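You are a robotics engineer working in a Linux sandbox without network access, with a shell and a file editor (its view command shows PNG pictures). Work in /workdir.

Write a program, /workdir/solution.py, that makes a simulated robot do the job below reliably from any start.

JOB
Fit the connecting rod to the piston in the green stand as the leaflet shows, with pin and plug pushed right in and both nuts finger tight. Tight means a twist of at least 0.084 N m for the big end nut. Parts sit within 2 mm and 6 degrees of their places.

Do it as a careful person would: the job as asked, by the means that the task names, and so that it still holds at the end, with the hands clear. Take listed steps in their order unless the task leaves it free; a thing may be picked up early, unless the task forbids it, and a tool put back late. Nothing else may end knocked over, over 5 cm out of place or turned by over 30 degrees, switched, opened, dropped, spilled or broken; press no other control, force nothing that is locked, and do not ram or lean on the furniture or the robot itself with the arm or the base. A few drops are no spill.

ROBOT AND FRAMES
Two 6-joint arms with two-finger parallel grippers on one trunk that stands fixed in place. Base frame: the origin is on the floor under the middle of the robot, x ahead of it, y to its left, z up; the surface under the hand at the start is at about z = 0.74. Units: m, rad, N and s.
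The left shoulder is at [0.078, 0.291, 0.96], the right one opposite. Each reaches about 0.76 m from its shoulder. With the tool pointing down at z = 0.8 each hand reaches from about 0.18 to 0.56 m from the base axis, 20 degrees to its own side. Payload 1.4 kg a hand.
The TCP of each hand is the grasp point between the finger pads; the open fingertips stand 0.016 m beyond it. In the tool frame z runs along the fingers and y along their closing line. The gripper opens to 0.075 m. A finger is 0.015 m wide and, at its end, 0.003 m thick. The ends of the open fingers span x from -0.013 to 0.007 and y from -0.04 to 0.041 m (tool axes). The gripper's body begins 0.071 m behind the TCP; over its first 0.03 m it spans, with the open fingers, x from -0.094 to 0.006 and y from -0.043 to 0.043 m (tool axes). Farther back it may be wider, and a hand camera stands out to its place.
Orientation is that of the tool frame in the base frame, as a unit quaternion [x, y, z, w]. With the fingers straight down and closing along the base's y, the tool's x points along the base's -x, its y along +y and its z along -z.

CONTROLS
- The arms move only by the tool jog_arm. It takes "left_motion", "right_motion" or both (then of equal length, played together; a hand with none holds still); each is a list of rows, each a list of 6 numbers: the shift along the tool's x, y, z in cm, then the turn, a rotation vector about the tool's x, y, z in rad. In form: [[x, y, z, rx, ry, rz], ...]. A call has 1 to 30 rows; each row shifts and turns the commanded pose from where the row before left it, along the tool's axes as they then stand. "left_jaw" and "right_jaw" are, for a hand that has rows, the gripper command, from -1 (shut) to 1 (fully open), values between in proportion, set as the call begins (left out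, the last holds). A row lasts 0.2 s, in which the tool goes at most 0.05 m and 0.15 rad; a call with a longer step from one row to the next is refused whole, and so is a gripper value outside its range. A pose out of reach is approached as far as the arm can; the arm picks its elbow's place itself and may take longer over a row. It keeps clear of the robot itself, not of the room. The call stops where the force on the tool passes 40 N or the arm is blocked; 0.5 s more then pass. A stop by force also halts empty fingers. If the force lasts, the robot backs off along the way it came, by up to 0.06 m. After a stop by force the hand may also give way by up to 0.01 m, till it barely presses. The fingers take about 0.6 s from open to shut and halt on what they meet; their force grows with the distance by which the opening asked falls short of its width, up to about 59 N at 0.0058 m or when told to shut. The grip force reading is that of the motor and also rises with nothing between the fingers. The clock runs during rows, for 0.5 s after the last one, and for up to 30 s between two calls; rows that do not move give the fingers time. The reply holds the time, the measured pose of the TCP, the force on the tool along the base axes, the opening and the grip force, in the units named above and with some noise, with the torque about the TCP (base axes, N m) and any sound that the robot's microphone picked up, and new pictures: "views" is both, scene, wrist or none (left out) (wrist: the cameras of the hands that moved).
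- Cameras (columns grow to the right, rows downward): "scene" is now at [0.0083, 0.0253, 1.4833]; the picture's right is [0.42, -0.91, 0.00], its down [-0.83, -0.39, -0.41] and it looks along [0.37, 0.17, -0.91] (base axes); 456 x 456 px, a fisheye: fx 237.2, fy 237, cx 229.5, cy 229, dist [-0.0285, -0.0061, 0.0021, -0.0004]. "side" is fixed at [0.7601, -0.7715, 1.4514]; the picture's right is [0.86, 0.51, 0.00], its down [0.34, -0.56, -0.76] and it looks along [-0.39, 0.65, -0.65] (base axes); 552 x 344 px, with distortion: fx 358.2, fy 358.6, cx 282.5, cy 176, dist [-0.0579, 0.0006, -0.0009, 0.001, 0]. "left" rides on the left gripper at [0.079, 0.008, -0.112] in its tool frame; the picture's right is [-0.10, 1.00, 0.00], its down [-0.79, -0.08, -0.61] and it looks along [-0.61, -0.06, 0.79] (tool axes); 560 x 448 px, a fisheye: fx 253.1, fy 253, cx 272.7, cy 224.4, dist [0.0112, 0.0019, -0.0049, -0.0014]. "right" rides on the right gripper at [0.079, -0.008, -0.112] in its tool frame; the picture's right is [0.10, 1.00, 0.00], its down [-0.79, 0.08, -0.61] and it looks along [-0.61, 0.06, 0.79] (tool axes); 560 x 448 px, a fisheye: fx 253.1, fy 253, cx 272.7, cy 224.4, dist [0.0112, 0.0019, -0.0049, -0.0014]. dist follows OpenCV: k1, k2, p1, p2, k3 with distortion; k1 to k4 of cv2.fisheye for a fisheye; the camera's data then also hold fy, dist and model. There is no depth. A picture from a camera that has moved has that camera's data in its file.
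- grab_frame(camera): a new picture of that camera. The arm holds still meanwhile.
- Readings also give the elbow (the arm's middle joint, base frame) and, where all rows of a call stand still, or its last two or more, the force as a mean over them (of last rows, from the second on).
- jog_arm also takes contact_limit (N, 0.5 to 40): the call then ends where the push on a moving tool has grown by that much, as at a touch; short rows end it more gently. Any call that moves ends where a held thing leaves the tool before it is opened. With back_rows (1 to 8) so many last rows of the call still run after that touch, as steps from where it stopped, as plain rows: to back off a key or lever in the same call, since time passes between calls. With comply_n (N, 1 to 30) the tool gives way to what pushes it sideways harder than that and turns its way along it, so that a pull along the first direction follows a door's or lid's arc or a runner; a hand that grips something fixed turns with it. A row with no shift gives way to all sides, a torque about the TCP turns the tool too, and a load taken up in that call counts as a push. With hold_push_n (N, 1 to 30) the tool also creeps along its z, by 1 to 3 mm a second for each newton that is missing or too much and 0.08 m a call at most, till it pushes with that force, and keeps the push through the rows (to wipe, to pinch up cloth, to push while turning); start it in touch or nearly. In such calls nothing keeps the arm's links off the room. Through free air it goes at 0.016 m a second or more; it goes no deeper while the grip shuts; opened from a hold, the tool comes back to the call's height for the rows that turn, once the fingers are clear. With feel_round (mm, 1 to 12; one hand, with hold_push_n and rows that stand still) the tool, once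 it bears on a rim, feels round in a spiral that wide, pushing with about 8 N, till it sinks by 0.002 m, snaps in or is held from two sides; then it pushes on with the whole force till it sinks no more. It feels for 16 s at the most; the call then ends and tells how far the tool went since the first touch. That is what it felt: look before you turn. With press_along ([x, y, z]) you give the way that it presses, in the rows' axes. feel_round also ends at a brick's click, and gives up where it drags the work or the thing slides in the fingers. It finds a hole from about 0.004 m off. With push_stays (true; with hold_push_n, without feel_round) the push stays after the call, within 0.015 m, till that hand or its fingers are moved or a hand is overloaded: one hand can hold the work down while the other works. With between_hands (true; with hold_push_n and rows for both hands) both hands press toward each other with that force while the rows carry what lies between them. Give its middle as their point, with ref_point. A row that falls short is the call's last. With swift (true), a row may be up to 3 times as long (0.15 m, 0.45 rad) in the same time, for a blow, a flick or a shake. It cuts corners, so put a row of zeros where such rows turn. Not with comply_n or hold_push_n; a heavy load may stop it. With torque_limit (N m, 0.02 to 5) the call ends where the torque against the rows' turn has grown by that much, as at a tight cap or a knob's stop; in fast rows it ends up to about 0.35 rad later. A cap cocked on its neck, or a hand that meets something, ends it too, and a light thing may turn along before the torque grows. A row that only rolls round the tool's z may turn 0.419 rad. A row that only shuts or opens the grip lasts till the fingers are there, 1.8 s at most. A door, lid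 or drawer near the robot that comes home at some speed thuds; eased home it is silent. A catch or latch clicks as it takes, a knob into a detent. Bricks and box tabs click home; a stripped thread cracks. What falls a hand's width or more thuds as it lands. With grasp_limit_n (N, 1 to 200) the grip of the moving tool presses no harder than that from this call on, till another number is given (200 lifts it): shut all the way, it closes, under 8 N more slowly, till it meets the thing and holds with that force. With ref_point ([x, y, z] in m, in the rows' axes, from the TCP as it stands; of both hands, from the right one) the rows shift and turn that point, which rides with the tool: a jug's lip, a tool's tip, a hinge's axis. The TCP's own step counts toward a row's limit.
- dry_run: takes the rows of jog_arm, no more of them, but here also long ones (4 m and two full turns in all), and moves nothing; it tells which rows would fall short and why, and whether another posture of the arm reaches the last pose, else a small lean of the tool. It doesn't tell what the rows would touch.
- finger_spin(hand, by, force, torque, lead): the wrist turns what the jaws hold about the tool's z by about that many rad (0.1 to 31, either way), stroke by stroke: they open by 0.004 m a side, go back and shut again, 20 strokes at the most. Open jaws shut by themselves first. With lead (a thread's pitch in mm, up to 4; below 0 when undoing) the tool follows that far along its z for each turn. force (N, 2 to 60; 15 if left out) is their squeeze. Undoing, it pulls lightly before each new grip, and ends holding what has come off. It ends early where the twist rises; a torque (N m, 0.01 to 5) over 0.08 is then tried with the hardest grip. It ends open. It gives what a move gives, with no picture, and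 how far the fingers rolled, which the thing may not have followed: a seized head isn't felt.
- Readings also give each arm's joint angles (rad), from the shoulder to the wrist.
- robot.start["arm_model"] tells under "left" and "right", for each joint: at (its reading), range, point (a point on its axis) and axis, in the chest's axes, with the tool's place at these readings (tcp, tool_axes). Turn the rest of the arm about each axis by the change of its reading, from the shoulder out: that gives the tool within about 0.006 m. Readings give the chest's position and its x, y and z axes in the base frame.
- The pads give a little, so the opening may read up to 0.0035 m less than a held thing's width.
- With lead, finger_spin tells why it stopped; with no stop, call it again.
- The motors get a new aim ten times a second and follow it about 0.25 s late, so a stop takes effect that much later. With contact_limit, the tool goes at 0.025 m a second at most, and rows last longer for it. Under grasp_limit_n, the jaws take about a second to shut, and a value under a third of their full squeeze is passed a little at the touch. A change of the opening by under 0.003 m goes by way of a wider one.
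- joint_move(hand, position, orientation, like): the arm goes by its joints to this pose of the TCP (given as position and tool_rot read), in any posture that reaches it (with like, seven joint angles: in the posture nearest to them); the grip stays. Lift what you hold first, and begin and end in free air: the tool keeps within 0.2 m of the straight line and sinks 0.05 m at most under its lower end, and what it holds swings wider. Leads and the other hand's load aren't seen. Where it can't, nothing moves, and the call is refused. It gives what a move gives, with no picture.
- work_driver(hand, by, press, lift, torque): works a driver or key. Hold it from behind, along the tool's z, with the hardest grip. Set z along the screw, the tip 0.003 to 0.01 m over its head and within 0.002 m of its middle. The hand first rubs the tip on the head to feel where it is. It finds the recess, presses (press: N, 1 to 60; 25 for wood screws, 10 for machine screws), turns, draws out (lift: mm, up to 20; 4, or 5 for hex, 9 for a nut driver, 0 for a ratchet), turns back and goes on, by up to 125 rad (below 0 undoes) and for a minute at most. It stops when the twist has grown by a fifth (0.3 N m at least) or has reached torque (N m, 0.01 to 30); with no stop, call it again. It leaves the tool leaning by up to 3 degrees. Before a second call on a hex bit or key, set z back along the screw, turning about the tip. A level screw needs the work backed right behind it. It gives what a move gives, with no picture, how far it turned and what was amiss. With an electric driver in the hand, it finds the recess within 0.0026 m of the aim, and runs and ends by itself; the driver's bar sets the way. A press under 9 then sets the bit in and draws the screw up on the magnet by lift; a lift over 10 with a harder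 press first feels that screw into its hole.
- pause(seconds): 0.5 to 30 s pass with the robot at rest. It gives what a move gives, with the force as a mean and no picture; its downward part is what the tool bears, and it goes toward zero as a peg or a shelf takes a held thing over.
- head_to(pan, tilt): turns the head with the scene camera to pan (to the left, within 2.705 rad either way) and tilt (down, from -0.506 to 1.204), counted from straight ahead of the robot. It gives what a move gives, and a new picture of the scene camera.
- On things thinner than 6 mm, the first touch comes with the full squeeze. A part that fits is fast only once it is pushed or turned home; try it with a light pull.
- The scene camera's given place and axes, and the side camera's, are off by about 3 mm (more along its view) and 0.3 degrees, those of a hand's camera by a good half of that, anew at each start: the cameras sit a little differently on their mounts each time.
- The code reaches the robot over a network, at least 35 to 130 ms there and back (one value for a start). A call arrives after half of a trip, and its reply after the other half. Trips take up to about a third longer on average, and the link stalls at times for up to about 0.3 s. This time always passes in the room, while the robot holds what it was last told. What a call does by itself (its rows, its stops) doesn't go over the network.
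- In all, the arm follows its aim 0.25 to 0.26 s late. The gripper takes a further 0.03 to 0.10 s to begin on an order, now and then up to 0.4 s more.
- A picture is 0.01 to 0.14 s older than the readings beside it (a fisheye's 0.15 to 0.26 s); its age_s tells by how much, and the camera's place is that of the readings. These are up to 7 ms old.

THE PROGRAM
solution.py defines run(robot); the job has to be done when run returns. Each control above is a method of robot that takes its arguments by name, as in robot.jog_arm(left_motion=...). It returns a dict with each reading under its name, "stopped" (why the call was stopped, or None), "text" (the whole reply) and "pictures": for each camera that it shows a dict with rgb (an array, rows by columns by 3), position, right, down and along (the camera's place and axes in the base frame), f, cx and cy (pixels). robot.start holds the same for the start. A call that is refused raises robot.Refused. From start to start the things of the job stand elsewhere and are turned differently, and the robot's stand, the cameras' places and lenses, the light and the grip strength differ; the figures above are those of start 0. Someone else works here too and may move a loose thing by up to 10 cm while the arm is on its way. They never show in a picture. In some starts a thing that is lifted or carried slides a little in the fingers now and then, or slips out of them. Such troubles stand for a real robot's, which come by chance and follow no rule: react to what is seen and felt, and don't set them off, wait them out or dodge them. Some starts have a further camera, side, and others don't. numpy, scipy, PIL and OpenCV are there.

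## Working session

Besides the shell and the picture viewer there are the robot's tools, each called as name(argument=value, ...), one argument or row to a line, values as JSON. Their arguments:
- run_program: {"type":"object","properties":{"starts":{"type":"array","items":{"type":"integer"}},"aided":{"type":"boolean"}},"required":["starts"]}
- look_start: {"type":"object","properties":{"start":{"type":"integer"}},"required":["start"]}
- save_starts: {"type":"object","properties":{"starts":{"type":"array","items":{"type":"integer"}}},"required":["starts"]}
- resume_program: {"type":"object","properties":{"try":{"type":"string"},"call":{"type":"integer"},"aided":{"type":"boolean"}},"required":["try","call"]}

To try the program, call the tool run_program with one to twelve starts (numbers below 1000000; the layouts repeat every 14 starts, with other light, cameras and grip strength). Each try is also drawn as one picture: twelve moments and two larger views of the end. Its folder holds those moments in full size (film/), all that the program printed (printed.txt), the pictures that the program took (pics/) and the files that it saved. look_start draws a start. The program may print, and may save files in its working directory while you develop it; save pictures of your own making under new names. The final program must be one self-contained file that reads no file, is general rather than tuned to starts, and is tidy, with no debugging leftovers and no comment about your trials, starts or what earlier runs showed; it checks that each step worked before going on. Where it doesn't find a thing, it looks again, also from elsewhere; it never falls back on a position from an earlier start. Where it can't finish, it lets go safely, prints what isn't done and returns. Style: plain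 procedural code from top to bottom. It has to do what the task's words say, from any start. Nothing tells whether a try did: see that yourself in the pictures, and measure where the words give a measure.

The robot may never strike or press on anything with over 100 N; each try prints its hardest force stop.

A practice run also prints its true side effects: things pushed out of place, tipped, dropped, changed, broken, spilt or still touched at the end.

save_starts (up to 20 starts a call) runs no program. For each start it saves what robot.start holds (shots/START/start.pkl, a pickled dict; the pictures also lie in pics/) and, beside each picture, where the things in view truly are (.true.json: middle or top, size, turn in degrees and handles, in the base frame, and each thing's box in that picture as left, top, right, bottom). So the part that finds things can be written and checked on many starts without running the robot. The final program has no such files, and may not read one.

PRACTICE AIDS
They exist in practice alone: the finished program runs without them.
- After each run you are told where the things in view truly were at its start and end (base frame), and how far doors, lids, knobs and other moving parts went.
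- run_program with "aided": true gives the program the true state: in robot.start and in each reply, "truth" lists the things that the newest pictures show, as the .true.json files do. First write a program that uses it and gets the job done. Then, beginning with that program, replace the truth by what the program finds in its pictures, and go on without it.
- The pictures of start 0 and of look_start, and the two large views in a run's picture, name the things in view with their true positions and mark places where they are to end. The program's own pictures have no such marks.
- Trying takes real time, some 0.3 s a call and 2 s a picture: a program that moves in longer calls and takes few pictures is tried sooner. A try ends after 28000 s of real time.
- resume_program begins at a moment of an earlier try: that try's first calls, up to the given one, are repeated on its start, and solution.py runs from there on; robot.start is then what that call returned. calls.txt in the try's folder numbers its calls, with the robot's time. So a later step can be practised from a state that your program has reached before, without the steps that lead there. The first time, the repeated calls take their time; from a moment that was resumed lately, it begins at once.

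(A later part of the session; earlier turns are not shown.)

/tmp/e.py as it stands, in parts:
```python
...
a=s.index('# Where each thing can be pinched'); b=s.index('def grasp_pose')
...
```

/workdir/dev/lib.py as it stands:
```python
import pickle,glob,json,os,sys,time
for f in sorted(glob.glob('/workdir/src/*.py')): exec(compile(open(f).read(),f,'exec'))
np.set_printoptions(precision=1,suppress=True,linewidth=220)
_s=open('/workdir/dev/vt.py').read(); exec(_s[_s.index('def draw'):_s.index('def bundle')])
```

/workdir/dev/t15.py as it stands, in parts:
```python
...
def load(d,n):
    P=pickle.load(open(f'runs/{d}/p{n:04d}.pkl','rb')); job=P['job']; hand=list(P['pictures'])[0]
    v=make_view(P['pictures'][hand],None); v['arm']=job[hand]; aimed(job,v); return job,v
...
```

```bash
cd /workdir; echo == 6; grep -v "fit \[\|survey\|mount\|trim True\|  back\|shut\|grasp" runs/028_start6/log.txt | cut -c1-150 | awk '!/stroke \[[0-9.]+\] /'
```

```text
== 6
[51 114s 179s] CHECKPOINT cal
[55 130s 198s] recognise rod 2 0.7341202401833653
[55 130s 200s] plan rod left 1.9 [-0.2  1.   0.1  0.3] []
[73 178s 252s] recognise rod 2 0.8738237117513676
[73 178s 252s] plan rod right 0.4 None 0.44867121023530104
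[80 190s 269s] CHECKPOINT rod
[86 204s 295s] near [ 0.6  0.1 34.8] [ 0.1 -0.2 -0.2] lag [  0.1 -22.6 -19.8 -51.6   9.9  -1.6]
[88 208s 299s] enter 0 0 [ 0.4 -0.3 24.9]
[89 209s 301s]   work 0.5 0 [ 0.6 -0.1  3. ]
[90 213s 307s]   work 2 1 [-2.  -9.3 -7.6]
[99 222s 322s]   trim False 9 [1.3 0.5 2.8]
[100 224s 325s] enter 0 0 [ 3.7 -1.1 15. ]
[101 226s 327s]   work 1 0 [ 3.7 -1.1  3.7]
[102 229s 332s]   work 4 1 [ 3.6 -2.4  3. ]
[103 232s 337s]   work 6 1.5 [ 3.2 -4.1  2.8]
[107 238s 348s] enter 2 0 [ 1.6 -0.1 12.5]
[108 240s 349s]   work 1 0 [-0.5  0.3  2.1]
[109 243s 354s]   work 4 1 [-0.2  0.   1.5]
[110 246s 358s]   work 6 1.5 [-2.6  0.  -9.7]
[115 254s 369s] in_work rod True [-1.  -0.6 -2.1] [-0.   0.4 -0.3] [([0.57, 0.0, 0.852], 90.0, 0)]
[115 254s 369s] CHECKPOINT rodin
[115 254s 369s] CHECKPOINT roddone
[118 263s 379s] recognise block 2 0.7042256359644798
[120 269s 387s] recognise block 2 0.9025096110880695
[120 269s 388s] plan pin right 0.6 None 0.5917975036133476
[135 294s 417s] CHECKPOINT pin
[140 301s 430s] near [-55.1  -0.8  -3.6] [-0.5 -0.   0.2] lag [ -0.1  -7.5  -2.1 -18.8   1.3  -2.2]
[153 314s 449s] enter 0 0 [-45.8  -0.2   0. ]
[154 316s 451s]   work 0.5 0 [ 1.  -0.5  0.9]
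[155 317s 454s]   work 1 0 [-11.3  -0.5  -0.5]
[156 319s 456s]   work 1 0 [-5.3  0.3 -0.8]
[157 321s 459s]   work 1 0 [-3.2  0.6 -0.8]
[158 323s 462s]   work 1 0 [-1.8  0.6 -0.7]
[159 326s 469s]   work 4 1 [ 1.  -1.4 -0.7]
[164 335s 484s] in_work pin True [-22.6   0.2  -0.3] [ 0.  -0.2 -0.1] [([0.547, -0.001, 0.786], -90.0, 90)]
[164 335s 484s] CHECKPOINT pinin
[177 354s 504s]   work 0.5 0 [1.4 1.8 3.7]
[178 356s 506s] CHECKPOINT pindone
[181 364s 515s] recognise block 2 0.9300747294858629
[181 364s 515s] plan plug right 0.4 None 0.36381082611861715
[191 383s 535s] CHECKPOINT plug
[196 390s 547s] near [-22.1   1.5   1.3] [0.  0.1 0. ] lag [ -1.1  -4.4   5.9 -15.6   1.8  -2.8]
[199 394s 551s] enter 0 0 [-15.2   0.2   1. ]
[200 395s 553s]   work 0.5 0 [-0.7 -1.   0.9]
[201 397s 555s]   work 0.5 0 [-0.2 -0.7  1.2]
[202 398s 558s]   work 1 0 [-0.5  0.1 -0.1]
[203 400s 561s]   work 1 0 [-0.4  0.  -0.2]
[204 403s 568s]   work 3 0.7 [-0.2 -0.5  0.4]
[208 408s 576s] in_work plug True [-4.3  0.4 -0.1] [ 0.  -0.1 -0.5] [([0.547, 0.0, 0.786], -91.0, 92)]
[208 408s 576s]   copper 0.9564614
[208 408s 576s] CHECKPOINT plugin
[215 417s 586s]   work 1 0 [-1.6  1.1  1.3]
[216 418s 588s]   work 4.0 0 [-1.4  0.8  1.6]
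[217 422s 595s]   work 8 0.7 [-0.2  0.2  3.4]
[218 425s 598s] poked -1.8020048338378327
[220 429s 604s] in_work plug True [0.8 0.  0.1] [-0.  0. -0.] [([0.551, 0.0, 0.786], -90.0, 89)]
[220 429s 604s]   copper 0.90437543
[220 429s 604s] CHECKPOINT plugdone
[222 435s 613s] recognise shell 16 0.9360428073922608
[222 435s 613s] plan shell right 1.4 None 1.4123675352453713
[233 456s 636s] CHECKPOINT shell
[238 465s 651s] near [ 0.3  0.1 17.1] [-0.1  0.6 -0.1] lag [ -0.1 -10.2  -3.3  -2.2  -0.   -1.8]
[239 467s 653s] enter 0 0 [-0.3 -0.4  8.2]
[243 473s 660s] in_work shell True [ 0.1 -0.2  0.2] [-0.6  0.1 -0.4] [([0.57, 0.0, 0.881], 90.0, 1)]
[243 473s 660s] CHECKPOINT shellin
[243 473s 660s] CHECKPOINT shelldone
[247 488s 676s] recognise cap 2 0.9082779749918777
[247 488s 676s] plan cap left 0.6 None 0.5739772068383984
[254 502s 693s] CHECKPOINT cap
[259 512s 713s] near [-0.5  0.  46.1] [ 0.2  0.3 -0.2] lag [  0.1 -15.8 -10.2 -19.1  -6.2  -3.1]
[261 515s 719s] enter 0 0 [-0.5  0.3 28.5]
[262 516s 722s]   work 1 0 [-0.9  0.6 17.9]
[263 518s 726s]   work 1 0 [-1.   0.4 13.8]
[264 520s 731s]   work 1 0 [-1.   0.4  5.1]
[265 522s 736s]   work 1 0 [-0.9  0.3  0.4]
[266 524s 739s]   work 1 0 [-1.4 -0.4  0.3]
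[267 527s 748s]   work 4 1 [-1.5 -1.3 -1.9]
[271 532s 756s] in_work cap True [-0.1 -0.   0.4] [ 0.3 -0.7 -0.5] [([0.57, 0.0, 0.903], 90.0, 0)]
[271 532s 756s] CHECKPOINT capin
[271 532s 756s] CHECKPOINT capdone
[274 544s 767s] recognise nut 1 16 0.7619286618381169
[274 544s 767s] plan nut 1 right 0.6 None 0.564141486368719
[283 559s 784s] CHECKPOINT nut 1
[288 568s 798s] near [ 1.2 -0.4 27.8] [ 0.3 -0.4 -0.1] lag [-0.2  1.5  0.1 -1.2  0.3  0. ]
[290 571s 801s] enter 0 0 [ 0.5  0.1 17.1]
[291 573s 804s]   work 0.5 0 [1.2 0.9 7. ]
[292 576s 811s]   work 2 1 [-2.  -0.3 -1. ]
[296 581s 818s] in_work nut 1 True [ 0.1 -0.1  8.2] [-0.4  0.6 31.3] [([0.58, -0.169, 0.746], -106.0, 0), ([0.57, 0.026, 0.929], -178.0, 0)]
[296 581s 818s] CHECKPOINT nut 1in
[296 581s 818s] strokes 120 62 0.29051173235580574
[302 599s 837s] in_work nut 1 True [ 0.  -0.7  7.7] [  0.   -0.5 -29.4] [([0.58, -0.169, 0.746], -106.0, 0), ([0.57, 0.026, 0.929], -178.0, 0)]
[311 644s 913s] in_work nut 1 True [-0.  -0.5  6.2] [-0.7 -0.2 30.1] [([0.58, -0.169, 0.746], -106.0, 0), ([0.57, 0.026, 0.927], 61.0, 0)]
[320 688s 993s] in_work nut 1 True [-0.  -0.4  4.6] [ 0.5  0.8 29.7] [([0.58, -0.169, 0.746], -106.0, 0), ([0.57, 0.026, 0.926], -59.0, 0)]
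[329 731s 1074s] in_work nut 1 True [-0.  -0.7  2.6] [-0.1 -0.4 29.7] [([0.58, -0.169, 0.746], -106.0, 0), ([0.57, 0.026, 0.924], -179.0, 0)]
[339 777s 1170s] in_work nut 1 True [ 0.1 -0.4  1.1] [ 0.1 -0.5 29.5] [([0.58, -0.169, 0.746], -106.0, 0), ([0.57, 0.026, 0.922], 61.0, 0)]
[342 786s 1190s]   stroke [12.1 12.1 12.1] [ 0.  -1.1 -0.3 -3.9  7.6  4.4]
[346 799s 1220s]   stroke [12.1 12.1 12.4] [ 0.3  0.3 -1.5  2.6 18.2 10.1]
[350 814s 1246s]   stroke [12.7 13.3 13.9] [ 0.9 -3.8 -2.2  0.4 10.3  1.9]
[355 829s 1272s]   stroke [13.  13.  13.9] [ 0.8 -3.3 -1.  -4.6  8.4  5.6]
[357 834s 1282s] in_work nut 1 True [-0.  -0.   0.2] [-0.2  0.4  5.2] [([0.58, -0.169, 0.746], -106.0, 0), ([0.57, 0.026, 0.921], 155.0, 0)]
[358 837s 1286s] CHECKPOINT nut 1done
[361 848s 1297s] recognise nut 2 16 0.7960610532937276
[361 848s 1297s] plan nut 2 right 0.6 None 0.5837577027490692
[371 864s 1316s] CHECKPOINT nut 2
[376 872s 1330s] near [ 1.4 -1.9 23.3] [-0.  -0.3 -0.5] lag [ 0.1 -6.6  0.7 -0.3 -5.6 -1.5]
[378 875s 1333s] enter 0 0 [-0.5  0.6  8.9]
[382 879s 1342s] in_work nut 2 True [-0.1  0.3  8.4] [-0.8  1.1 26.6] [([0.57, -0.026, 0.929], -122.0, 0), ([0.57, 0.026, 0.921], 155.0, 0)]
[382 879s 1342s] CHECKPOINT nut 2in
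[382 879s 1342s] strokes 120 56 0.08352904643549364
[387 888s 1354s] in_work nut 2 True [1.  0.  7.5] [ 0.3 -0.1 28.7] [([0.57, -0.026, 0.929], -121.0, 0), ([0.57, 0.026, 0.921], 156.0, 0)]
[407 945s 1449s] in_work nut 2 True [ 1.  -0.4  6.4] [ 2.4 -0.4 28.1] [([0.57, -0.026, 0.927], 122.0, 0), ([0.57, 0.026, 0.921], 156.0, 0)]
[427 1002s 1541s] in_work nut 2 True [ 0.2 -0.1  4.5] [ 0.1  1.2 22.4] [([0.57, -0.026, 0.926], 3.0, 0), ([0.57, 0.026, 0.921], 156.0, 0)]
[436 1029s 1589s] in_work nut 2 True [ 0.6 -0.7  4.6] [ 0.9 -1.3 34.7] [([0.57, -0.026, 0.925], -110.0, 0), ([0.57, 0.026, 0.921], 156.0, 0)]
[436 1029s 1589s] CHECKPOINT nut 2in
[436 1029s 1589s] strokes 120 56 0.08055111749047289
[441 1037s 1600s] in_work nut 2 True [ 0.7 -0.2  4.1] [  1.3   1.4 -18.6] [([0.57, -0.026, 0.925], -110.0, 0), ([0.57, 0.026, 0.921], 156.0, 0)]
[454 1086s 1678s] in_work nut 2 True [0.8 0.1 3.3] [ 2.9  2.2 16.9] [([0.57, -0.026, 0.923], 122.0, 0), ([0.57, 0.026, 0.921], 156.0, 0)]
[477 1146s 1780s] in_work nut 2 True [ 0.2 -0.3 -0.1] [  0.4  -0.4 -12.8] [([0.57, -0.026, 0.922], 78.0, 0), ([0.57, 0.026, 0.921], 156.0, 0)]
[477 1146s 1780s] CHECKPOINT nut 2in
[477 1146s 1780s] strokes 120 62 0.33390815655059974
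[482 1155s 1793s] in_work nut 2 True [ 0.8 -0.2  1.2] [  1.6   0.4 -12.5] [([0.57, -0.026, 0.922], 79.0, 0), ([0.57, 0.026, 0.921], 157.0, 0)]
[488 1168s 1816s]   stroke [13.6 13.3 12.4] [  1.9  -1.1  -3.2 -19.6   1.9  -4.1]
[492 1181s 1840s]   stroke [12.1 13.  13.9] [  2.5  -0.9  -2.2 -16.7   2.8   3. ]
[494 1187s 1849s] in_work nut 2 True [ 0.5 -0.  -1.7] [-0.8  1.4  4.4] [([0.57, -0.026, 0.921], -147.0, 0), ([0.57, 0.026, 0.921], 157.0, 0)]
[495 1190s 1852s] CHECKPOINT nut 2done
[507 1207s 1871s]   work 1 0 [-2.3  1.  -0.5]
[508 1209s 1874s]   work 4.0 0 [-1.7  0.6 -0.1]
[509 1213s 1882s]   work 8 0.7 [-1.4  0.2  0.4]
[510 1215s 1885s] poked -0.5916257329413819
[512 1219s 1889s] in_work plug True [0.4 0.  0.1] [ 0.   0.1 -0.1] [([0.551, 0.0, 0.786], -90.0, 89)]
[512 1219s 1889s]   copper 0.85119534
```

View /workdir/runs/028_start6/film.png

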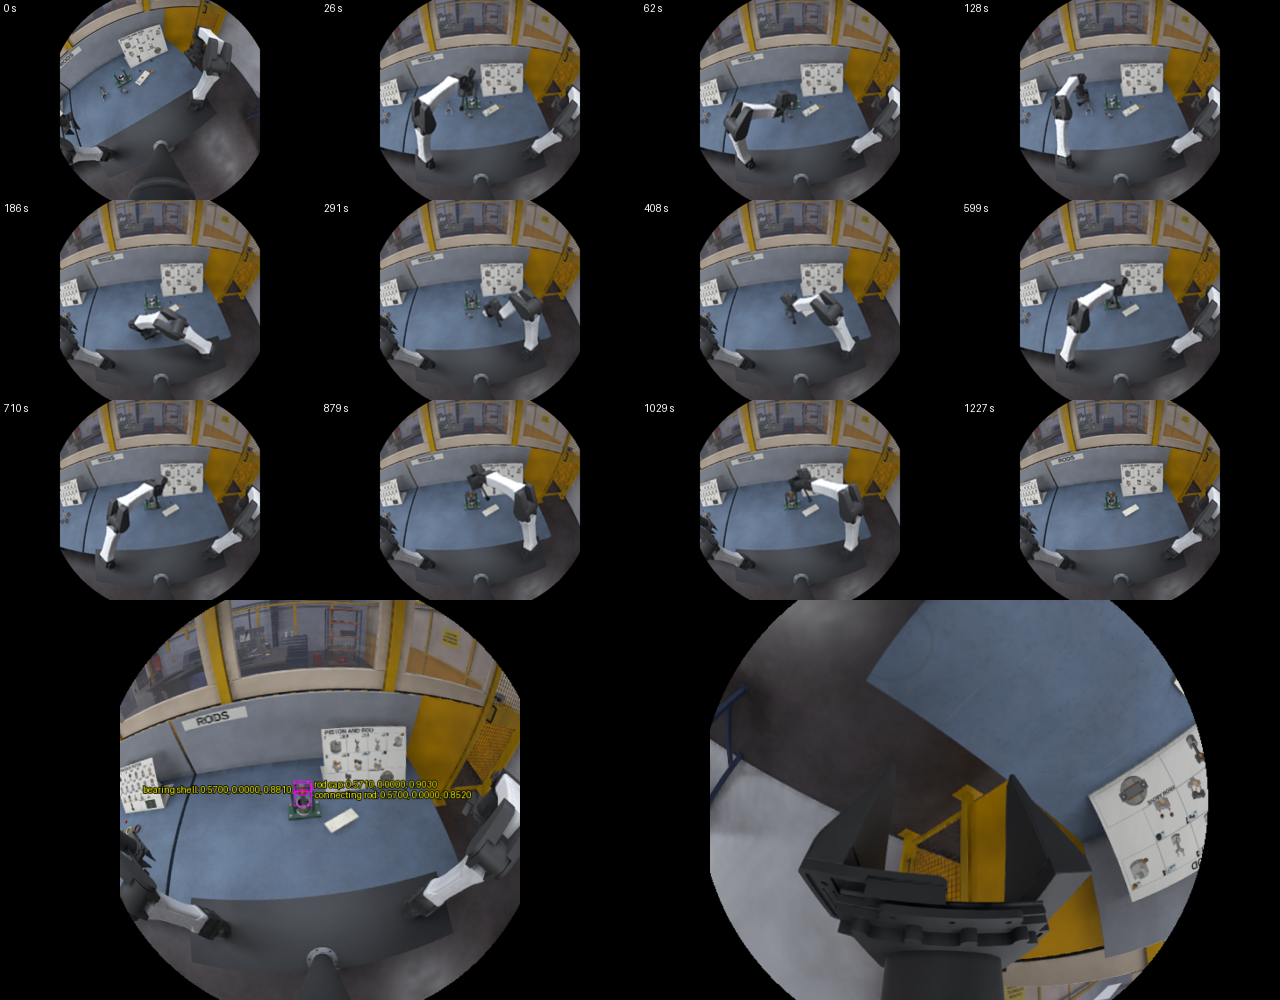

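```bash
cd /workdir && sed -n '/CHECKPOINT nut 2in/,$p' runs/028_start6/log.txt | grep "stroke\|back\|trim" | cut -c1-130 | head -42; awk '$1>=427 && $1<=434' runs/028_start6/trace.txt; echo == 1; sed -n '/CHECKPOINT capdone/,$p' runs/028_start1/log.txt | grep -v "survey\|trim True" | cut -c1-130 | head -60
```

```text
[382 879s 1342s] strokes 120 56 0.08352904643549364
[392 893s 1358s]   trim True 5 [ 0.4 -0.4  1.2]
[393 899s 1372s]   stroke [12.4] [-0.2  0.2 -1.  -0.6 11.2 13.4]
[394 905s 1379s]   back [ 1.8 -1.9  5.3  2.9 -7.  -9.8] [-1.3  1.3 -3.8]
[396 907s 1380s]   trim True 2 [-0.6 -0.3 -0.1]
[397 913s 1395s]   stroke [12.4] [ 0.9  0.2 -0.4 -4.3  4.8  9.2]
[398 919s 1402s]   back [  1.9   1.3   6.3   8.4 -21.7  -6.2] [-2.9  0.3 -8. ]
[400 921s 1403s]   trim True 2 [ 0.1 -0.1  1.1]
[401 927s 1416s]   stroke [12.4] [ 0.3  0.5 -2.6 -7.   9.3  9. ]
[402 932s 1424s]   back [-2.8  1.3 -7.9  4.9  3.3 -0.9] [-0.9 -0.6 -2.5]
[404 934s 1426s]   trim True 2 [ 0.4  0.6 -1.8]
[405 940s 1440s]   stroke [12.7] [ 0.4 -1.1 -3.5 -0.5  8.3  8. ]
[406 945s 1447s]   back [-1.2  0.7 -4.9  2.4  9.5 -1.9] [-0.  -1.1  0.9]
[414 953s 1455s]   trim True 7 [ 1.8 -0.7  0.9]
[415 959s 1467s]   stroke [12.1] [ 0.1  0.6  1.2 -9.9  2.3  9.6]
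[416 964s 1474s]   back [ 1.2 -1.3  0.2 -0.4  3.2 -5. ] [-0.9 -0.2  0.8]
[416 964s 1474s]   trim True 0 [ 1.3 -1.3  0.2]
[417 970s 1488s]   stroke [12.4] [ -2.9   2.7  -4.2 -12.6  18.7  13.8]
[418 975s 1494s]   back [ -1.8  -1.3 -10.6  -3.3  30.9  -6.1] [0.5 0.7 8. ]
[421 978s 1497s]   trim True 3 [ 2.6  0.8 -1.6]
[422 984s 1511s]   stroke [12.4] [ 2.7 -0.3 -2.3 -5.9  3.9  6.2]
[423 989s 1518s]   back [-0.8 -2.  -8.  -8.5 34.3 -9.6] [1.2 2.2 8. ]
[424 990s 1519s]   trim True 1 [-0.9 -0.5 -0.2]
[425 996s 1532s]   stroke [12.4] [ 1.9 -1.3 -1.6 -2.5  3.9  3.5]
[426 1002s 1539s]   back [-1.8  0.7 -7.  -8.  37.6 -6.1] [2.6 1.7 8. ]
[430 1005s 1543s]   trim True 3 [ 0.5 -0.1 -2.3]
[431 1010s 1556s]   stroke [12.4] [-0.5 -0.3 -3.8 -8.4 16.1  7.7]
[432 1016s 1563s]   back [ 1.8 -0.7  2.1 -0.2 17.4 -8. ] [1.4 2.2 6.5]
[432 1016s 1563s]   trim True 0 [ 1.7 -0.7  2.1]
[433 1021s 1572s]   stroke [0.] [ 1.2 11.3 -7.8 33.9 -1.9 19.2]
[434 1027s 1582s]   back [-24.3   9.2   0.    9.5 122.6  14.7] [ 8.  -4.3  6.4]
[436 1029s 1589s] strokes 120 56 0.08055111749047289
[442 1038s 1601s]   trim True 1 [0.5 0.  1.8]
[443 1045s 1612s]   stroke [12.1] [  1.4  -0.6   0.8 -14.   -0.8   6.7]
[444 1050s 1619s]   back [ 1.2 -0.1  1.2  1.9 -0.1 -3.3] [-0.9  0.1 -0.9]
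[444 1050s 1619s]   trim True 0 [ 1.2 -0.1  1.2]
[445 1056s 1633s]   stroke [12.4] [ 0.5  1.1 -4.5 -4.5  9.7  4. ]
[446 1061s 1639s]   back [-2.2 -0.4 -6.5 -3.6 14.8 -3.2] [0.7 0.4 3.7]
[448 1063s 1641s]   trim True 2 [0.3 0.  2.6]
[449 1068s 1651s]   stroke [12.1] [ 0.9  0.4 -0.3 -9.8 -2.9  4.7]
[450 1074s 1657s]   back [ -3.    1.7  -9.9 -10.3  33.6  -2.3] [ 3.  -0.8  8. ]
[451 1075s 1658s]   trim True 1 [ 0.8  0.2 -1.2]
428 j2 r tip 0.4 -20.6 183.2 | dq -0 -1 -17 -1 12 -1 | e 0 -41 14 -15 18 1 | g 28.5 0 | F 2 1 -0
429 j2 r tip -4.5 -22.8 186.6 | dq 0 -30 38 1 7 0 | e -0 -9 -39 30 14 -0 | g 28.5 0 | F 3 1 -1
430 j2 r tip -0.2 -21.4 183.9 | dq 0 3 10 -30 -1 -0 | e -0 37 -12 -2 1 0 | g 28.5 0 | F 0 0 2
431 j22 r tip 2.6 -28.4 182.0 | dq 397 -90 179 -144 1787 2039 | e -0 -14 4 -9 8 10 | g 12.4 27 | F 0 0 -0
432 j22 r tip 1.0 -22.2 188.1 | dq -402 119 -244 187 -1807 -2041 | e 3 4 -44 20 3 -7 | g 27.6 0 | F -4 -1 -0
433 j22 r tip 5.0 -17.2 178.2 | dq 411 -120 265 -237 1787 2053 | e -5 -13 -15 40 26 -2 | g 0.0 0 | F 1 1 -2
434 j22 r tip -26.0 -12.2 186.4 | dq -389 100 -217 289 -1827 -2030 | e -12 5 -48 -54 41 -27 | g 27.6 0 | F -7 -0 -1
== 1
[302 579s 780s] CHECKPOINT capdone
[304 586s 788s] recognise nut 1 16 0.8096875852848984
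[304 586s 788s]   fit ['nut'] 0.80 [-0.   0.   0.5  0.2  0.1  7.3]
[304 586s 788s] plan nut 1 left 0.6 None 0.5771561471260117
[308 601s 800s]   fit ['nut'] 0.71 [ 0.4  1.1  0.4  1.1 -0.5 -0.8]
[311 605s 804s]   fit ['nut'] 0.75 [-0.9 -0.3  0.2 -0.5  0.4  2.6]
[313 609s 808s]   shut 12.399999999999999 [-0.5 -0.4 -0.6]
[314 612s 811s] grasp nut 1 left 12.200000000000001 [0.5 0.  0.6 0.  0.  0. ]
[315 612s 813s]   fit ['nut'] 0.65 [ -0.1  -0.1   0.7  -9.9 -32.9   0.1]
[315 612s 813s] CHECKPOINT nut 1
[318 617s 820s]   fit ['stand'] 0.64 [-0.  -0.9 -0.  -1.2 -0.4 -0.3]
[318 617s 821s]   fit ['nut'] 0.59 [ 0.1 -0.1 -0.  -4.5 -1.1 -2.8]
[320 620s 825s]   fit ['stand'] 0.63 [ 0.8  1.2  0.   0.9 -0.8  2.2]
[320 620s 825s]   fit ['nut'] 0.67 [-0.  -0.   0.  -2.3  1.9  1.1]
[320 620s 825s] near [-0.4  1.9 21.4] [-0.1  0.1  0.3] lag [ -1.4  -2.6 -10.5   3.5   1.7   0.7]
[323 623s 829s] enter 0 0 [ 0.6  0.3 16.5]
[324 625s 832s]   work 0.5 0 [ 0.  -0.6  1.3]
[325 626s 834s]   work 0.5 0 [-0.1 -0.4 -0.6]
[329 631s 840s]   fit ['stand'] 0.64 [ 0.1 -0.5  0.3 -0.5 -1.  -0.1]
[329 631s 840s]   fit ['nut'] 0.46 [-1.   0.2 -0.6 -8.9  4.  15.6]
[329 631s 840s]   fit ['nut'] 0.43 [  -0.1    0.1    0.5   -4.8    7.  -208.2]
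[329 631s 840s] in_work nut 1 False [0.  0.  7.5] [-0. -0.  0.] [([0.684, -0.016, 0.746], 102.0, 0), ([0.57, 0.026, 0.929], -58.0,
[333 646s 853s] recognise nut 1 0 0.0
[339 662s 870s] recognise nut 1 0 0.0
[345 677s 886s] recognise nut 1 0 0.0
[350 692s 901s] recognise nut 1 0 0.0
[353 705s 912s] recognise nut 1 0 0.0
[357 719s 925s] recognise nut 1 16 0.6926522208949057
[357 719s 925s]   fit ['nut'] 0.70 [-0.1  0.4  0.3  0.  -0.1 -0.1]
[360 732s 939s] recognise nut 1 8 0.7948687939740811
[360 732s 939s]   fit ['nut'] 0.78 [ -0.3  -1.3   0.6  -0.   -0.2 -12.8]
[362 734s 943s] recognise nut 1 16 0.8657150734543448
[362 734s 943s]   fit ['nut'] 0.87 [-0.2 -0.4  0.3  0.  -0.1  4.2]
[362 734s 946s] plan nut 1 right 3.9 [-0.3 -0.7  0.6  0.4] []
[365 742s 953s]   fit ['nut'] 0.75 [ 0.1 -1.6 -0.2 -0.8  0.6  7.3]
[367 746s 957s]   shut 12.399999999999999 [-1.  -1.8  1.2]
[368 749s 960s] grasp nut 1 right 12.200000000000001 [ 1.   0.  -1.2  0.   0.   0. ]
[379 779s 993s] recognise nut 1 16 0.5322205306677188
[379 779s 993s]   fit ['nut'] 0.54 [-0.   0.  -0.1 -0.  -0.  -4.9]
[379 779s 993s]   fit ['nut'] 0.56 [-0.   0.1 -0.2 -0.  -0.  -5.3]
[379 779s 993s] plan nut 1 right 0.6 None 0.5650980047140913
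[383 794s 1006s]   fit ['nut'] 0.82 [-1.3 -0.6 -0.  -0.6  1.   8.8]
[386 797s 1011s]   fit ['nut'] 0.83 [-0.8  0.2 -0.1  0.1  0.8 -8.4]
[392 805s 1018s]   shut 12.399999999999999 [-0.6 -0.1 -0.3]
[393 808s 1022s] grasp nut 1 right 12.200000000000001 [0.6 0.  0.3 0.  0.  0. ]
[394 808s 1024s]   fit ['nut'] 0.74 [ -0.3  -0.2   0.3  21.  -18.8   6.3]
[394 808s 1024s] CHECKPOINT nut 1
[397 813s 1033s]   fit ['stand'] 0.79 [ 0.1  0.1  0.2 -0.1 -0.3  0.7]
[397 813s 1033s]   fit ['nut'] 0.65 [ -0.    0.   -0.1 -19.2  20.    2.1]
[399 816s 1038s]   fit ['stand'] 0.79 [ 0.1 -0.5 -0.1  0.3  0.8 -1.4]
[399 816s 1038s]   fit ['nut'] 0.60 [ 0.   0.   0.1 -6.2  0.4  1.3]
[399 816s 1038s] near [ 0.9  2.3 24. ] [ 0.  -0.3  0.1] lag [ -0.9   0.5 -12.    9.6  -0.5  -4.1]
[401 819s 1043s] enter 0 0 [ 1.7  0.2 21.6]
[402 820s 1046s]   work 0.5 0 [ 6.3  4.7 12.2]
[403 824s 1051s]   work 2 1 [ 2.8  1.7 12. ]
[405 825s 1055s]   fit ['stand'] 0.81 [-0.5  0.7 -0.2 -0.4  0.5  1.7]
[405 825s 1056s]   fit ['nut'] 0.65 [-0.1 -0.1 -0.1 -4.4  2.2  1.3]
[414 834s 1071s]   trim False 9 [1.6 0.5 2.2]
[415 836s 1074s] enter 2 0 [ 4.2 -1.9 21.7]
[416 838s 1077s]   work 0.5 0 [ 6.9  3.1 12.5]
```

```bash
cd /workdir && echo == 3; sed -n '/CHECKPOINT cal/,$p' runs/028_start3/log.txt | grep -v "survey [bscn]\|trim True\|^  \|rod 0 0.0" | cut -c1-170 | head -50; echo == 7;  sed -n '/CHECKPOINT pinin/,$p' runs/028_start7/log.txt | grep -v "survey [bscn]\|trim True\|^  \|plug 0 0.0\|stand\|piston" | cut -c1-150 | head -48
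```

```text
== 3
[54 109s 174s] CHECKPOINT cal
[56 116s 183s] recognise rod 2 0.6281712018263831
[56 116s 183s]   fit ['rod'] 0.65 [ 3.4 -1.3 -2.6  4.4  6.9  4.1]
[56 116s 184s] plan rod right 4.5 [-0.4  0.8  0.5  0.4] []
[59 122s 191s]   fit ['rod'] 0.66 [ 3.5 -1.4  0.6  0.6  1.7  7.7]
[62 127s 198s]   shut 25.8 [-4.7  2.8 -0.4]
[63 131s 202s] NOTE jog_arm stopped in row 12 (right hand): the held thing left the tool; the commanded pose is now the measured one stopped in row 12 (right hand): the h
[64 132s 203s] SLIPPED rod
[68 138s 212s] recognise rod 1 0.3662189525677752
[72 148s 225s] survey rod 0 0 [ 742.1 -273.5  749.3]
[74 156s 236s] recognise rod 2 0.691177825364272
[74 156s 236s]   fit ['rod'] 0.69 [ 1.5 -0.3 -1.2 -0.4  4.2  1.1]
[74 156s 237s] plan rod right 4.6 [-0.5  0.6  0.6  0.4] []
[77 163s 244s]   fit ['rod'] 0.65 [ 0.2  1.9 -0.2  1.1  5.2  8.3]
[79 167s 250s]   shut 26.0 [-3.9  2.3  0.4]
[80 170s 254s] grasp rod right 25.3 [ 3.9  0.  -0.4  0.   0.   0. ]
[81 175s 260s] NOTE jog_arm stopped in row 19 (right hand): the held thing left the tool; the commanded pose is now the measured one stopped in row 19 (right hand): the h
[82 176s 262s] SLIPPED rod
[89 189s 283s] survey rod 0 0 [ 421.5 -207.2  749.3]
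[92 200s 298s] recognise rod 2 0.298699908989036
[96 211s 313s] survey rod 0 0 [ 421.5 -207.2  749.3]
[99 220s 325s] recognise rod 2 0.21999964608957892
[103 230s 338s] survey rod 0 0 [ 421.5 -207.2  749.3]
[105 237s 347s] recognise rod 1 0.15431344422767848
[107 242s 354s] recognise rod 2 0.2847317993757101
[112 259s 375s] recognise rod 1 0.2563887773018705
[117 276s 394s] recognise rod 1 0.1254222663168833
[133 328s 457s] recognise rod 1 0.09774511886035418
[136 338s 470s] recognise rod 1 0.12193226643663777
[148 380s 513s] Traceback (most recent call last):
<run_path>.Unfinished: the rod was not found

[152 389s 524s] survey rod 0 0 None
[154 391s 529s] survey rod 0 0 None
[156 394s 535s] survey rod 0 0 None
[159 406s 548s] recognise rod 2 0.2733630422729503
[169 440s 588s] recognise rod 2 0.15813748886499124
[171 445s 595s] recognise rod 1 0.11849880738055128
[199 534s 689s] recognise rod 2 0.09557581448046669
[202 544s 698s] Traceback (most recent call last):
<run_path>.Unfinished: the rod was not found

[205 551s 708s] survey rod 0 0 None
[207 553s 713s] survey rod 0 0 None
[209 555s 719s] survey rod 0 0 None
[211 563s 728s] recognise rod 2 0.31969144913058894
[219 590s 757s] recognise rod 2 0.15408513621998096
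[221 595s 762s] recognise rod 1 0.12824542590683038
[223 601s 770s] recognise rod 2 0.2176921477272832
[233 634s 802s] recognise rod 1 0.1264274146539352
== 7
[149 304s 430s] CHECKPOINT pinin
[163 323s 450s]   work 0.5 0 [ 1.5 -1.6  5. ]
[164 325s 452s] CHECKPOINT pindone
[168 339s 468s] recognise block 2 0.6298884775453152
[168 339s 468s]   fit ['block'] 0.84 [-4.8  9.   1.5  4.3 -0.4 -0.3]
[168 339s 468s]   fit ['plug'] 0.68 [-0.6  0.2 -0.9 -0.   0.4  4.1]
[168 339s 468s] plan plug left 1.3 None 1.345939132671195
[172 354s 484s]   fit ['plug'] 0.82 [-0.6  1.3 -1.3  1.7  0.  -2.5]
[174 358s 488s]   shut 0.0 [-2.6 -0.8 -1.9]
[181 380s 509s] recognise block 2 0.8268759184913265
[181 380s 509s]   fit ['block'] 0.83 [-0.1  0.2 -0.8 -1.4 -3.  -0. ]
[181 380s 509s]   fit ['plug'] 0.56 [ 1.7  1.2 -0.8  0.8 -1.2  0.7]
[181 380s 509s]   fit ['plug'] 0.64 [ 1.7  1.7 -2.6  1.1 -1.2 -1.3]
[181 380s 509s] plan plug left 1.8 None 1.8260498480799403
[186 399s 524s]   fit ['plug'] 0.84 [ 0.6  1.  -0.3  0.6  0.2 -2.3]
[190 405s 529s] NOTE jog_arm stopped in row 5 (left hand): the held thing left the tool; the commanded pose is now the measured one stopped in row 5 (
[191 406s 530s]   shut 0.0 [ 0.5  0.4 -1.1]
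[197 423s 545s] recognise block 2 0.7918241853273627
[197 423s 546s]   fit ['block'] 0.79 [ 0.1 -0.3  0.9  0.4  2.1  0.1]
[197 423s 546s]   fit ['plug'] 0.28 [ 0.9 -0.7 -0.  -0.3  0.  -2.5]
[197 423s 546s]   fit ['plug'] 0.28 [ 0.9 -0.6 -0.3 -0.4  0.  -2.5]
[199 426s 551s] recognise block 2 0.716551983001759
[199 426s 551s]   fit ['block'] 0.72 [ 0.3 -0.4  0.7  2.4 -0.4  0.1]
[199 426s 551s]   fit ['plug'] 0.30 [ 0.9 -1.2 -0.1  0.4 -0.7  6.9]
[199 426s 551s]   fit ['plug'] 0.28 [ 0.9 -1.1 -0.3  0.3 -0.8  5.4]
[205 441s 568s] survey plug 0 0 [484.7 -52.4 748.1]
[212 463s 592s] survey plug 0 0 [484.7 -52.4 748.1]
[217 478s 611s] survey plug 0 0 [484.7 -52.4 748.1]
[219 484s 618s] recognise plug 2 0.4070554839305569
[260 599s 734s] Traceback (most recent call last):
<run_path>.Unfinished: the plug was not found

[264 613s 746s] recognise block 2 0.7888539957683779
[264 613s 746s]   fit ['block'] 0.79 [ 0.1 -0.2  1.2 -0.9 -2.3  0.1]
[264 613s 746s]   fit ['plug'] 0.33 [ 1.9 -0.6 -0.   0.1 -0.8  1.3]
[264 613s 746s]   fit ['plug'] 0.32 [ 1.8 -0.5 -0.5 -0.1 -0.7  1.8]
[266 616s 750s] recognise block 2 0.726079492281805
[266 616s 751s]   fit ['block'] 0.77 [ -0.8   1.3   0.4 -11.5  -7.8  -0.2]
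[266 616s 751s]   fit ['plug'] 0.31 [ 0.7 -3.6  0.1  1.2 -1.9 12.8]
[266 616s 751s]   fit ['plug'] 0.34 [ 1.8 -5.  -1.8  0.  -2.8 11.6]
[271 630s 765s] survey plug 0 0 [483.  -49.7 748.1]
[278 651s 785s] survey plug 0 0 [483.  -49.7 748.1]
[283 666s 801s] survey plug 0 0 [483.  -49.7 748.1]
[286 677s 811s] recognise plug 2 0.5180490746924331
[286 677s 811s]   fit ['plug'] 0.50 [-0.1 -0.  -0.1  0.1 -0.1  2.7]
[286 677s 811s]   fit ['plug'] 0.50 [ 1.4 -2.5 -0.7 -0.7 -0.3 -3.7]
[291 695s 828s] recognise plug 1 0.5784390560129982
[291 695s 828s]   fit ['plug'] 0.58 [ -1.1  -2.    0.2  -0.5   0.2 -11.8]
```

```bash
cd /workdir && awk '$1>=169 && $1<=192' runs/028_start7/trace.txt; ls runs/028_start7/p02[0-9]*.pkl | head -30 | xargs -n1 basename | tr '\n' ' '; python3 dev/pv.py 028_start7 168 172 181 186 names=plug,block zoom=plug m=30 size=380x380 cols=4 sight=block,plug >/dev/null; cp v/a.png v/b.png; python3 dev/pv.py 028_start7 219 286 028_start3 92 028_start1 329 names=stand zoom=all raw=1 size=380x380 cols=4 ;  python3 -c "
import cv2,numpy as np,pickle
cv2.imwrite('v/a.png',np.vstack([cv2.imread('v/b.png'),cv2.imread('v/a.png')]))
for n in (168,181,219): print([t for t in pickle.load(open('runs/028_start7/p%04d.pkl'%n,'rb'))['truth'] if 'plug' in t['name']])
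print([t for t in pickle.load(open('runs/028_start3/p0092.pkl','rb'))['truth'] if 'conn' in t['name']])"
```

```text
169 j29 r tip -380.7 -713.9 243.4 | dq -1716 -1088 959 -267 -268 1405 | e -1 1 -4 -2 -2 4 | g 75.0 0 | F 0 0 0
170 j30 l tip -149.3 -218.5 43.0 | dq -1872 1299 -1195 62 -860 -1355 | e 1 -14 22 -18 -3 6 | g 32.0 0 | F 1 -2 -1
171 j0 l tip -149.0 -218.1 42.9 | dq 1 1 -3 2 -0 0 | e 1 -15 25 -20 -3 6 | g 32.0 0 | F 1 -2 -0
173 j10 l tip -148.3 -214.8 16.0 | dq 2 8 99 -108 -10 13 | e -0 -7 -1 -2 5 -3 | g 32.0 0 | F -2 3 0
174 j6 l tip -148.9 -217.1 19.0 | dq -2 -8 4 -3 -1 -0 | e 1 6 -7 4 1 0 | g 0.0 39 | F -0 0 1
175 j6 l tip -148.2 -216.5 18.7 | dq 0 4 -7 4 -0 0 | e -0 -5 5 -3 0 -0 | g 32.0 0 | F -0 0 -0
176 j7 l tip -147.2 -219.7 53.1 | dq -1 -32 -70 91 0 2 | e 1 -6 15 -6 -0 -0 | g 32.0 0 | F -2 3 -1
177 j30 l tip -381.2 414.3 242.6 | dq 1879 -1267 1175 -85 871 1342 | e -5 1 -2 30 -2 -5 | g 32.0 0 | F 2 1 1
178 j1 l tip -382.7 411.7 241.8 | dq -1 2 -1 13 0 -2 | e -4 -1 -1 18 -2 -3 | g 32.0 0 | F -0 1 0
179 j30 r tip -120.6 -429.4 166.8 | dq 1121 697 -644 175 87 -1016 | e 463 271 -249 67 44 -421 | g 75.0 0 | F -2 -1 -1
180 j17 r tip -153.4 -200.1 92.9 | dq 513 314 -268 76 40 -426 | e 0 -16 8 -5 6 -5 | g 75.0 0 | F 3 2 0
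182 j30 r tip -238.5 -635.3 221.2 | dq -1122 -698 627 -172 -86 1022 | e -463 -289 265 -78 -40 415 | g 75.0 0 | F 2 0 1
183 j17 r tip -379.4 -712.8 244.3 | dq -506 -316 290 -84 -38 425 | e -4 3 -9 3 -5 -0 | g 75.0 0 | F -0 0 -0
184 j30 l tip -143.6 -213.9 45.4 | dq -1850 1268 -1174 59 -806 -1319 | e -1 2 -2 -4 -1 -1 | g 32.0 0 | F -1 2 -0
185 j0 l tip -143.5 -214.2 45.4 | dq -0 1 -2 0 0 -0 | e -1 1 -1 -5 -1 -1 | g 32.0 0 | F -1 1 1
187 j10 l tip -142.9 -212.9 15.7 | dq 2 23 73 -98 -0 5 | e -2 -2 -11 9 -1 -3 | g 32.0 0 | F 2 -3 1
188 j2 l tip -144.0 -214.1 14.8 | dq 1 7 -15 10 8 -0 | e -0 -8 -8 9 16 0 | g 32.0 0 | F 0 2 -1
189 j2 l tip -145.9 -214.2 15.5 | dq -1 6 -19 22 6 -0 | e 0 -7 -1 -1 13 0 | g 32.0 0 | F -2 2 -1
190 j6 l tip -146.3 -214.2 16.4 | dq -0 -3 2 1 2 1 | e 0 2 -5 -0 -2 -1 | g 0.0 27 | F -2 2 0
191 j0 l tip -146.6 -214.7 16.6 | dq -1 -1 1 -1 -0 -0 | e 0 3 -6 5 -1 -1 | g 0.0 28 | F -1 1 -0
192 j6 l tip -146.6 -214.8 16.7 | dq -1 7 -14 10 0 0 | e 1 -8 11 -9 -0 -0 | g 32.0 0 | F -2 3 -0
p0202.pkl p0204.pkl p0205.pkl p0208.pkl p0211.pkl p0212.pkl p0214.pkl p0216.pkl p0217.pkl p0219.pkl p0221.pkl p0224.pkl p0226.pkl p0229.pkl p0232.pkl p0234.pkl p0236.pkl p0240.pkl p0243.pkl p0246.pkl p0248.pkl p0250.pkl p0252.pkl p0254.pkl p0256.pkl p0258.pkl p0260.pkl p0264.pkl p0266.pkl p0268.pkl [{'name': 'pin plug', 'centre': [0.481, -0.057, 0.758], 'size': [0.016, 0.016, 0.02], 'yaw': -60.0, 'tilt': 90, 'foot_top_z': [0.749, 0.766]}]
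[{'name': 'pin plug', 'centre': [0.485, -0.056, 0.758], 'size': [0.016, 0.016, 0.02], 'yaw': -61.0, 'tilt': 90, 'foot_top_z': [0.748, 0.767]}]
[{'name': 'pin plug', 'centre': [0.563, -0.064, 0.747], 'size': [0.016, 0.016, 0.02], 'yaw': 151.0, 'tilt': 73, 'foot_top_z': [0.733, 0.76]}]
[{'name': 'connecting rod', 'centre': [0.457, -0.153, 0.767], 'size': [0.066, 0.019, 0.158], 'yaw': 44.0, 'tilt': 78, 'foot_top_z': [0.718, 0.817]}]
```

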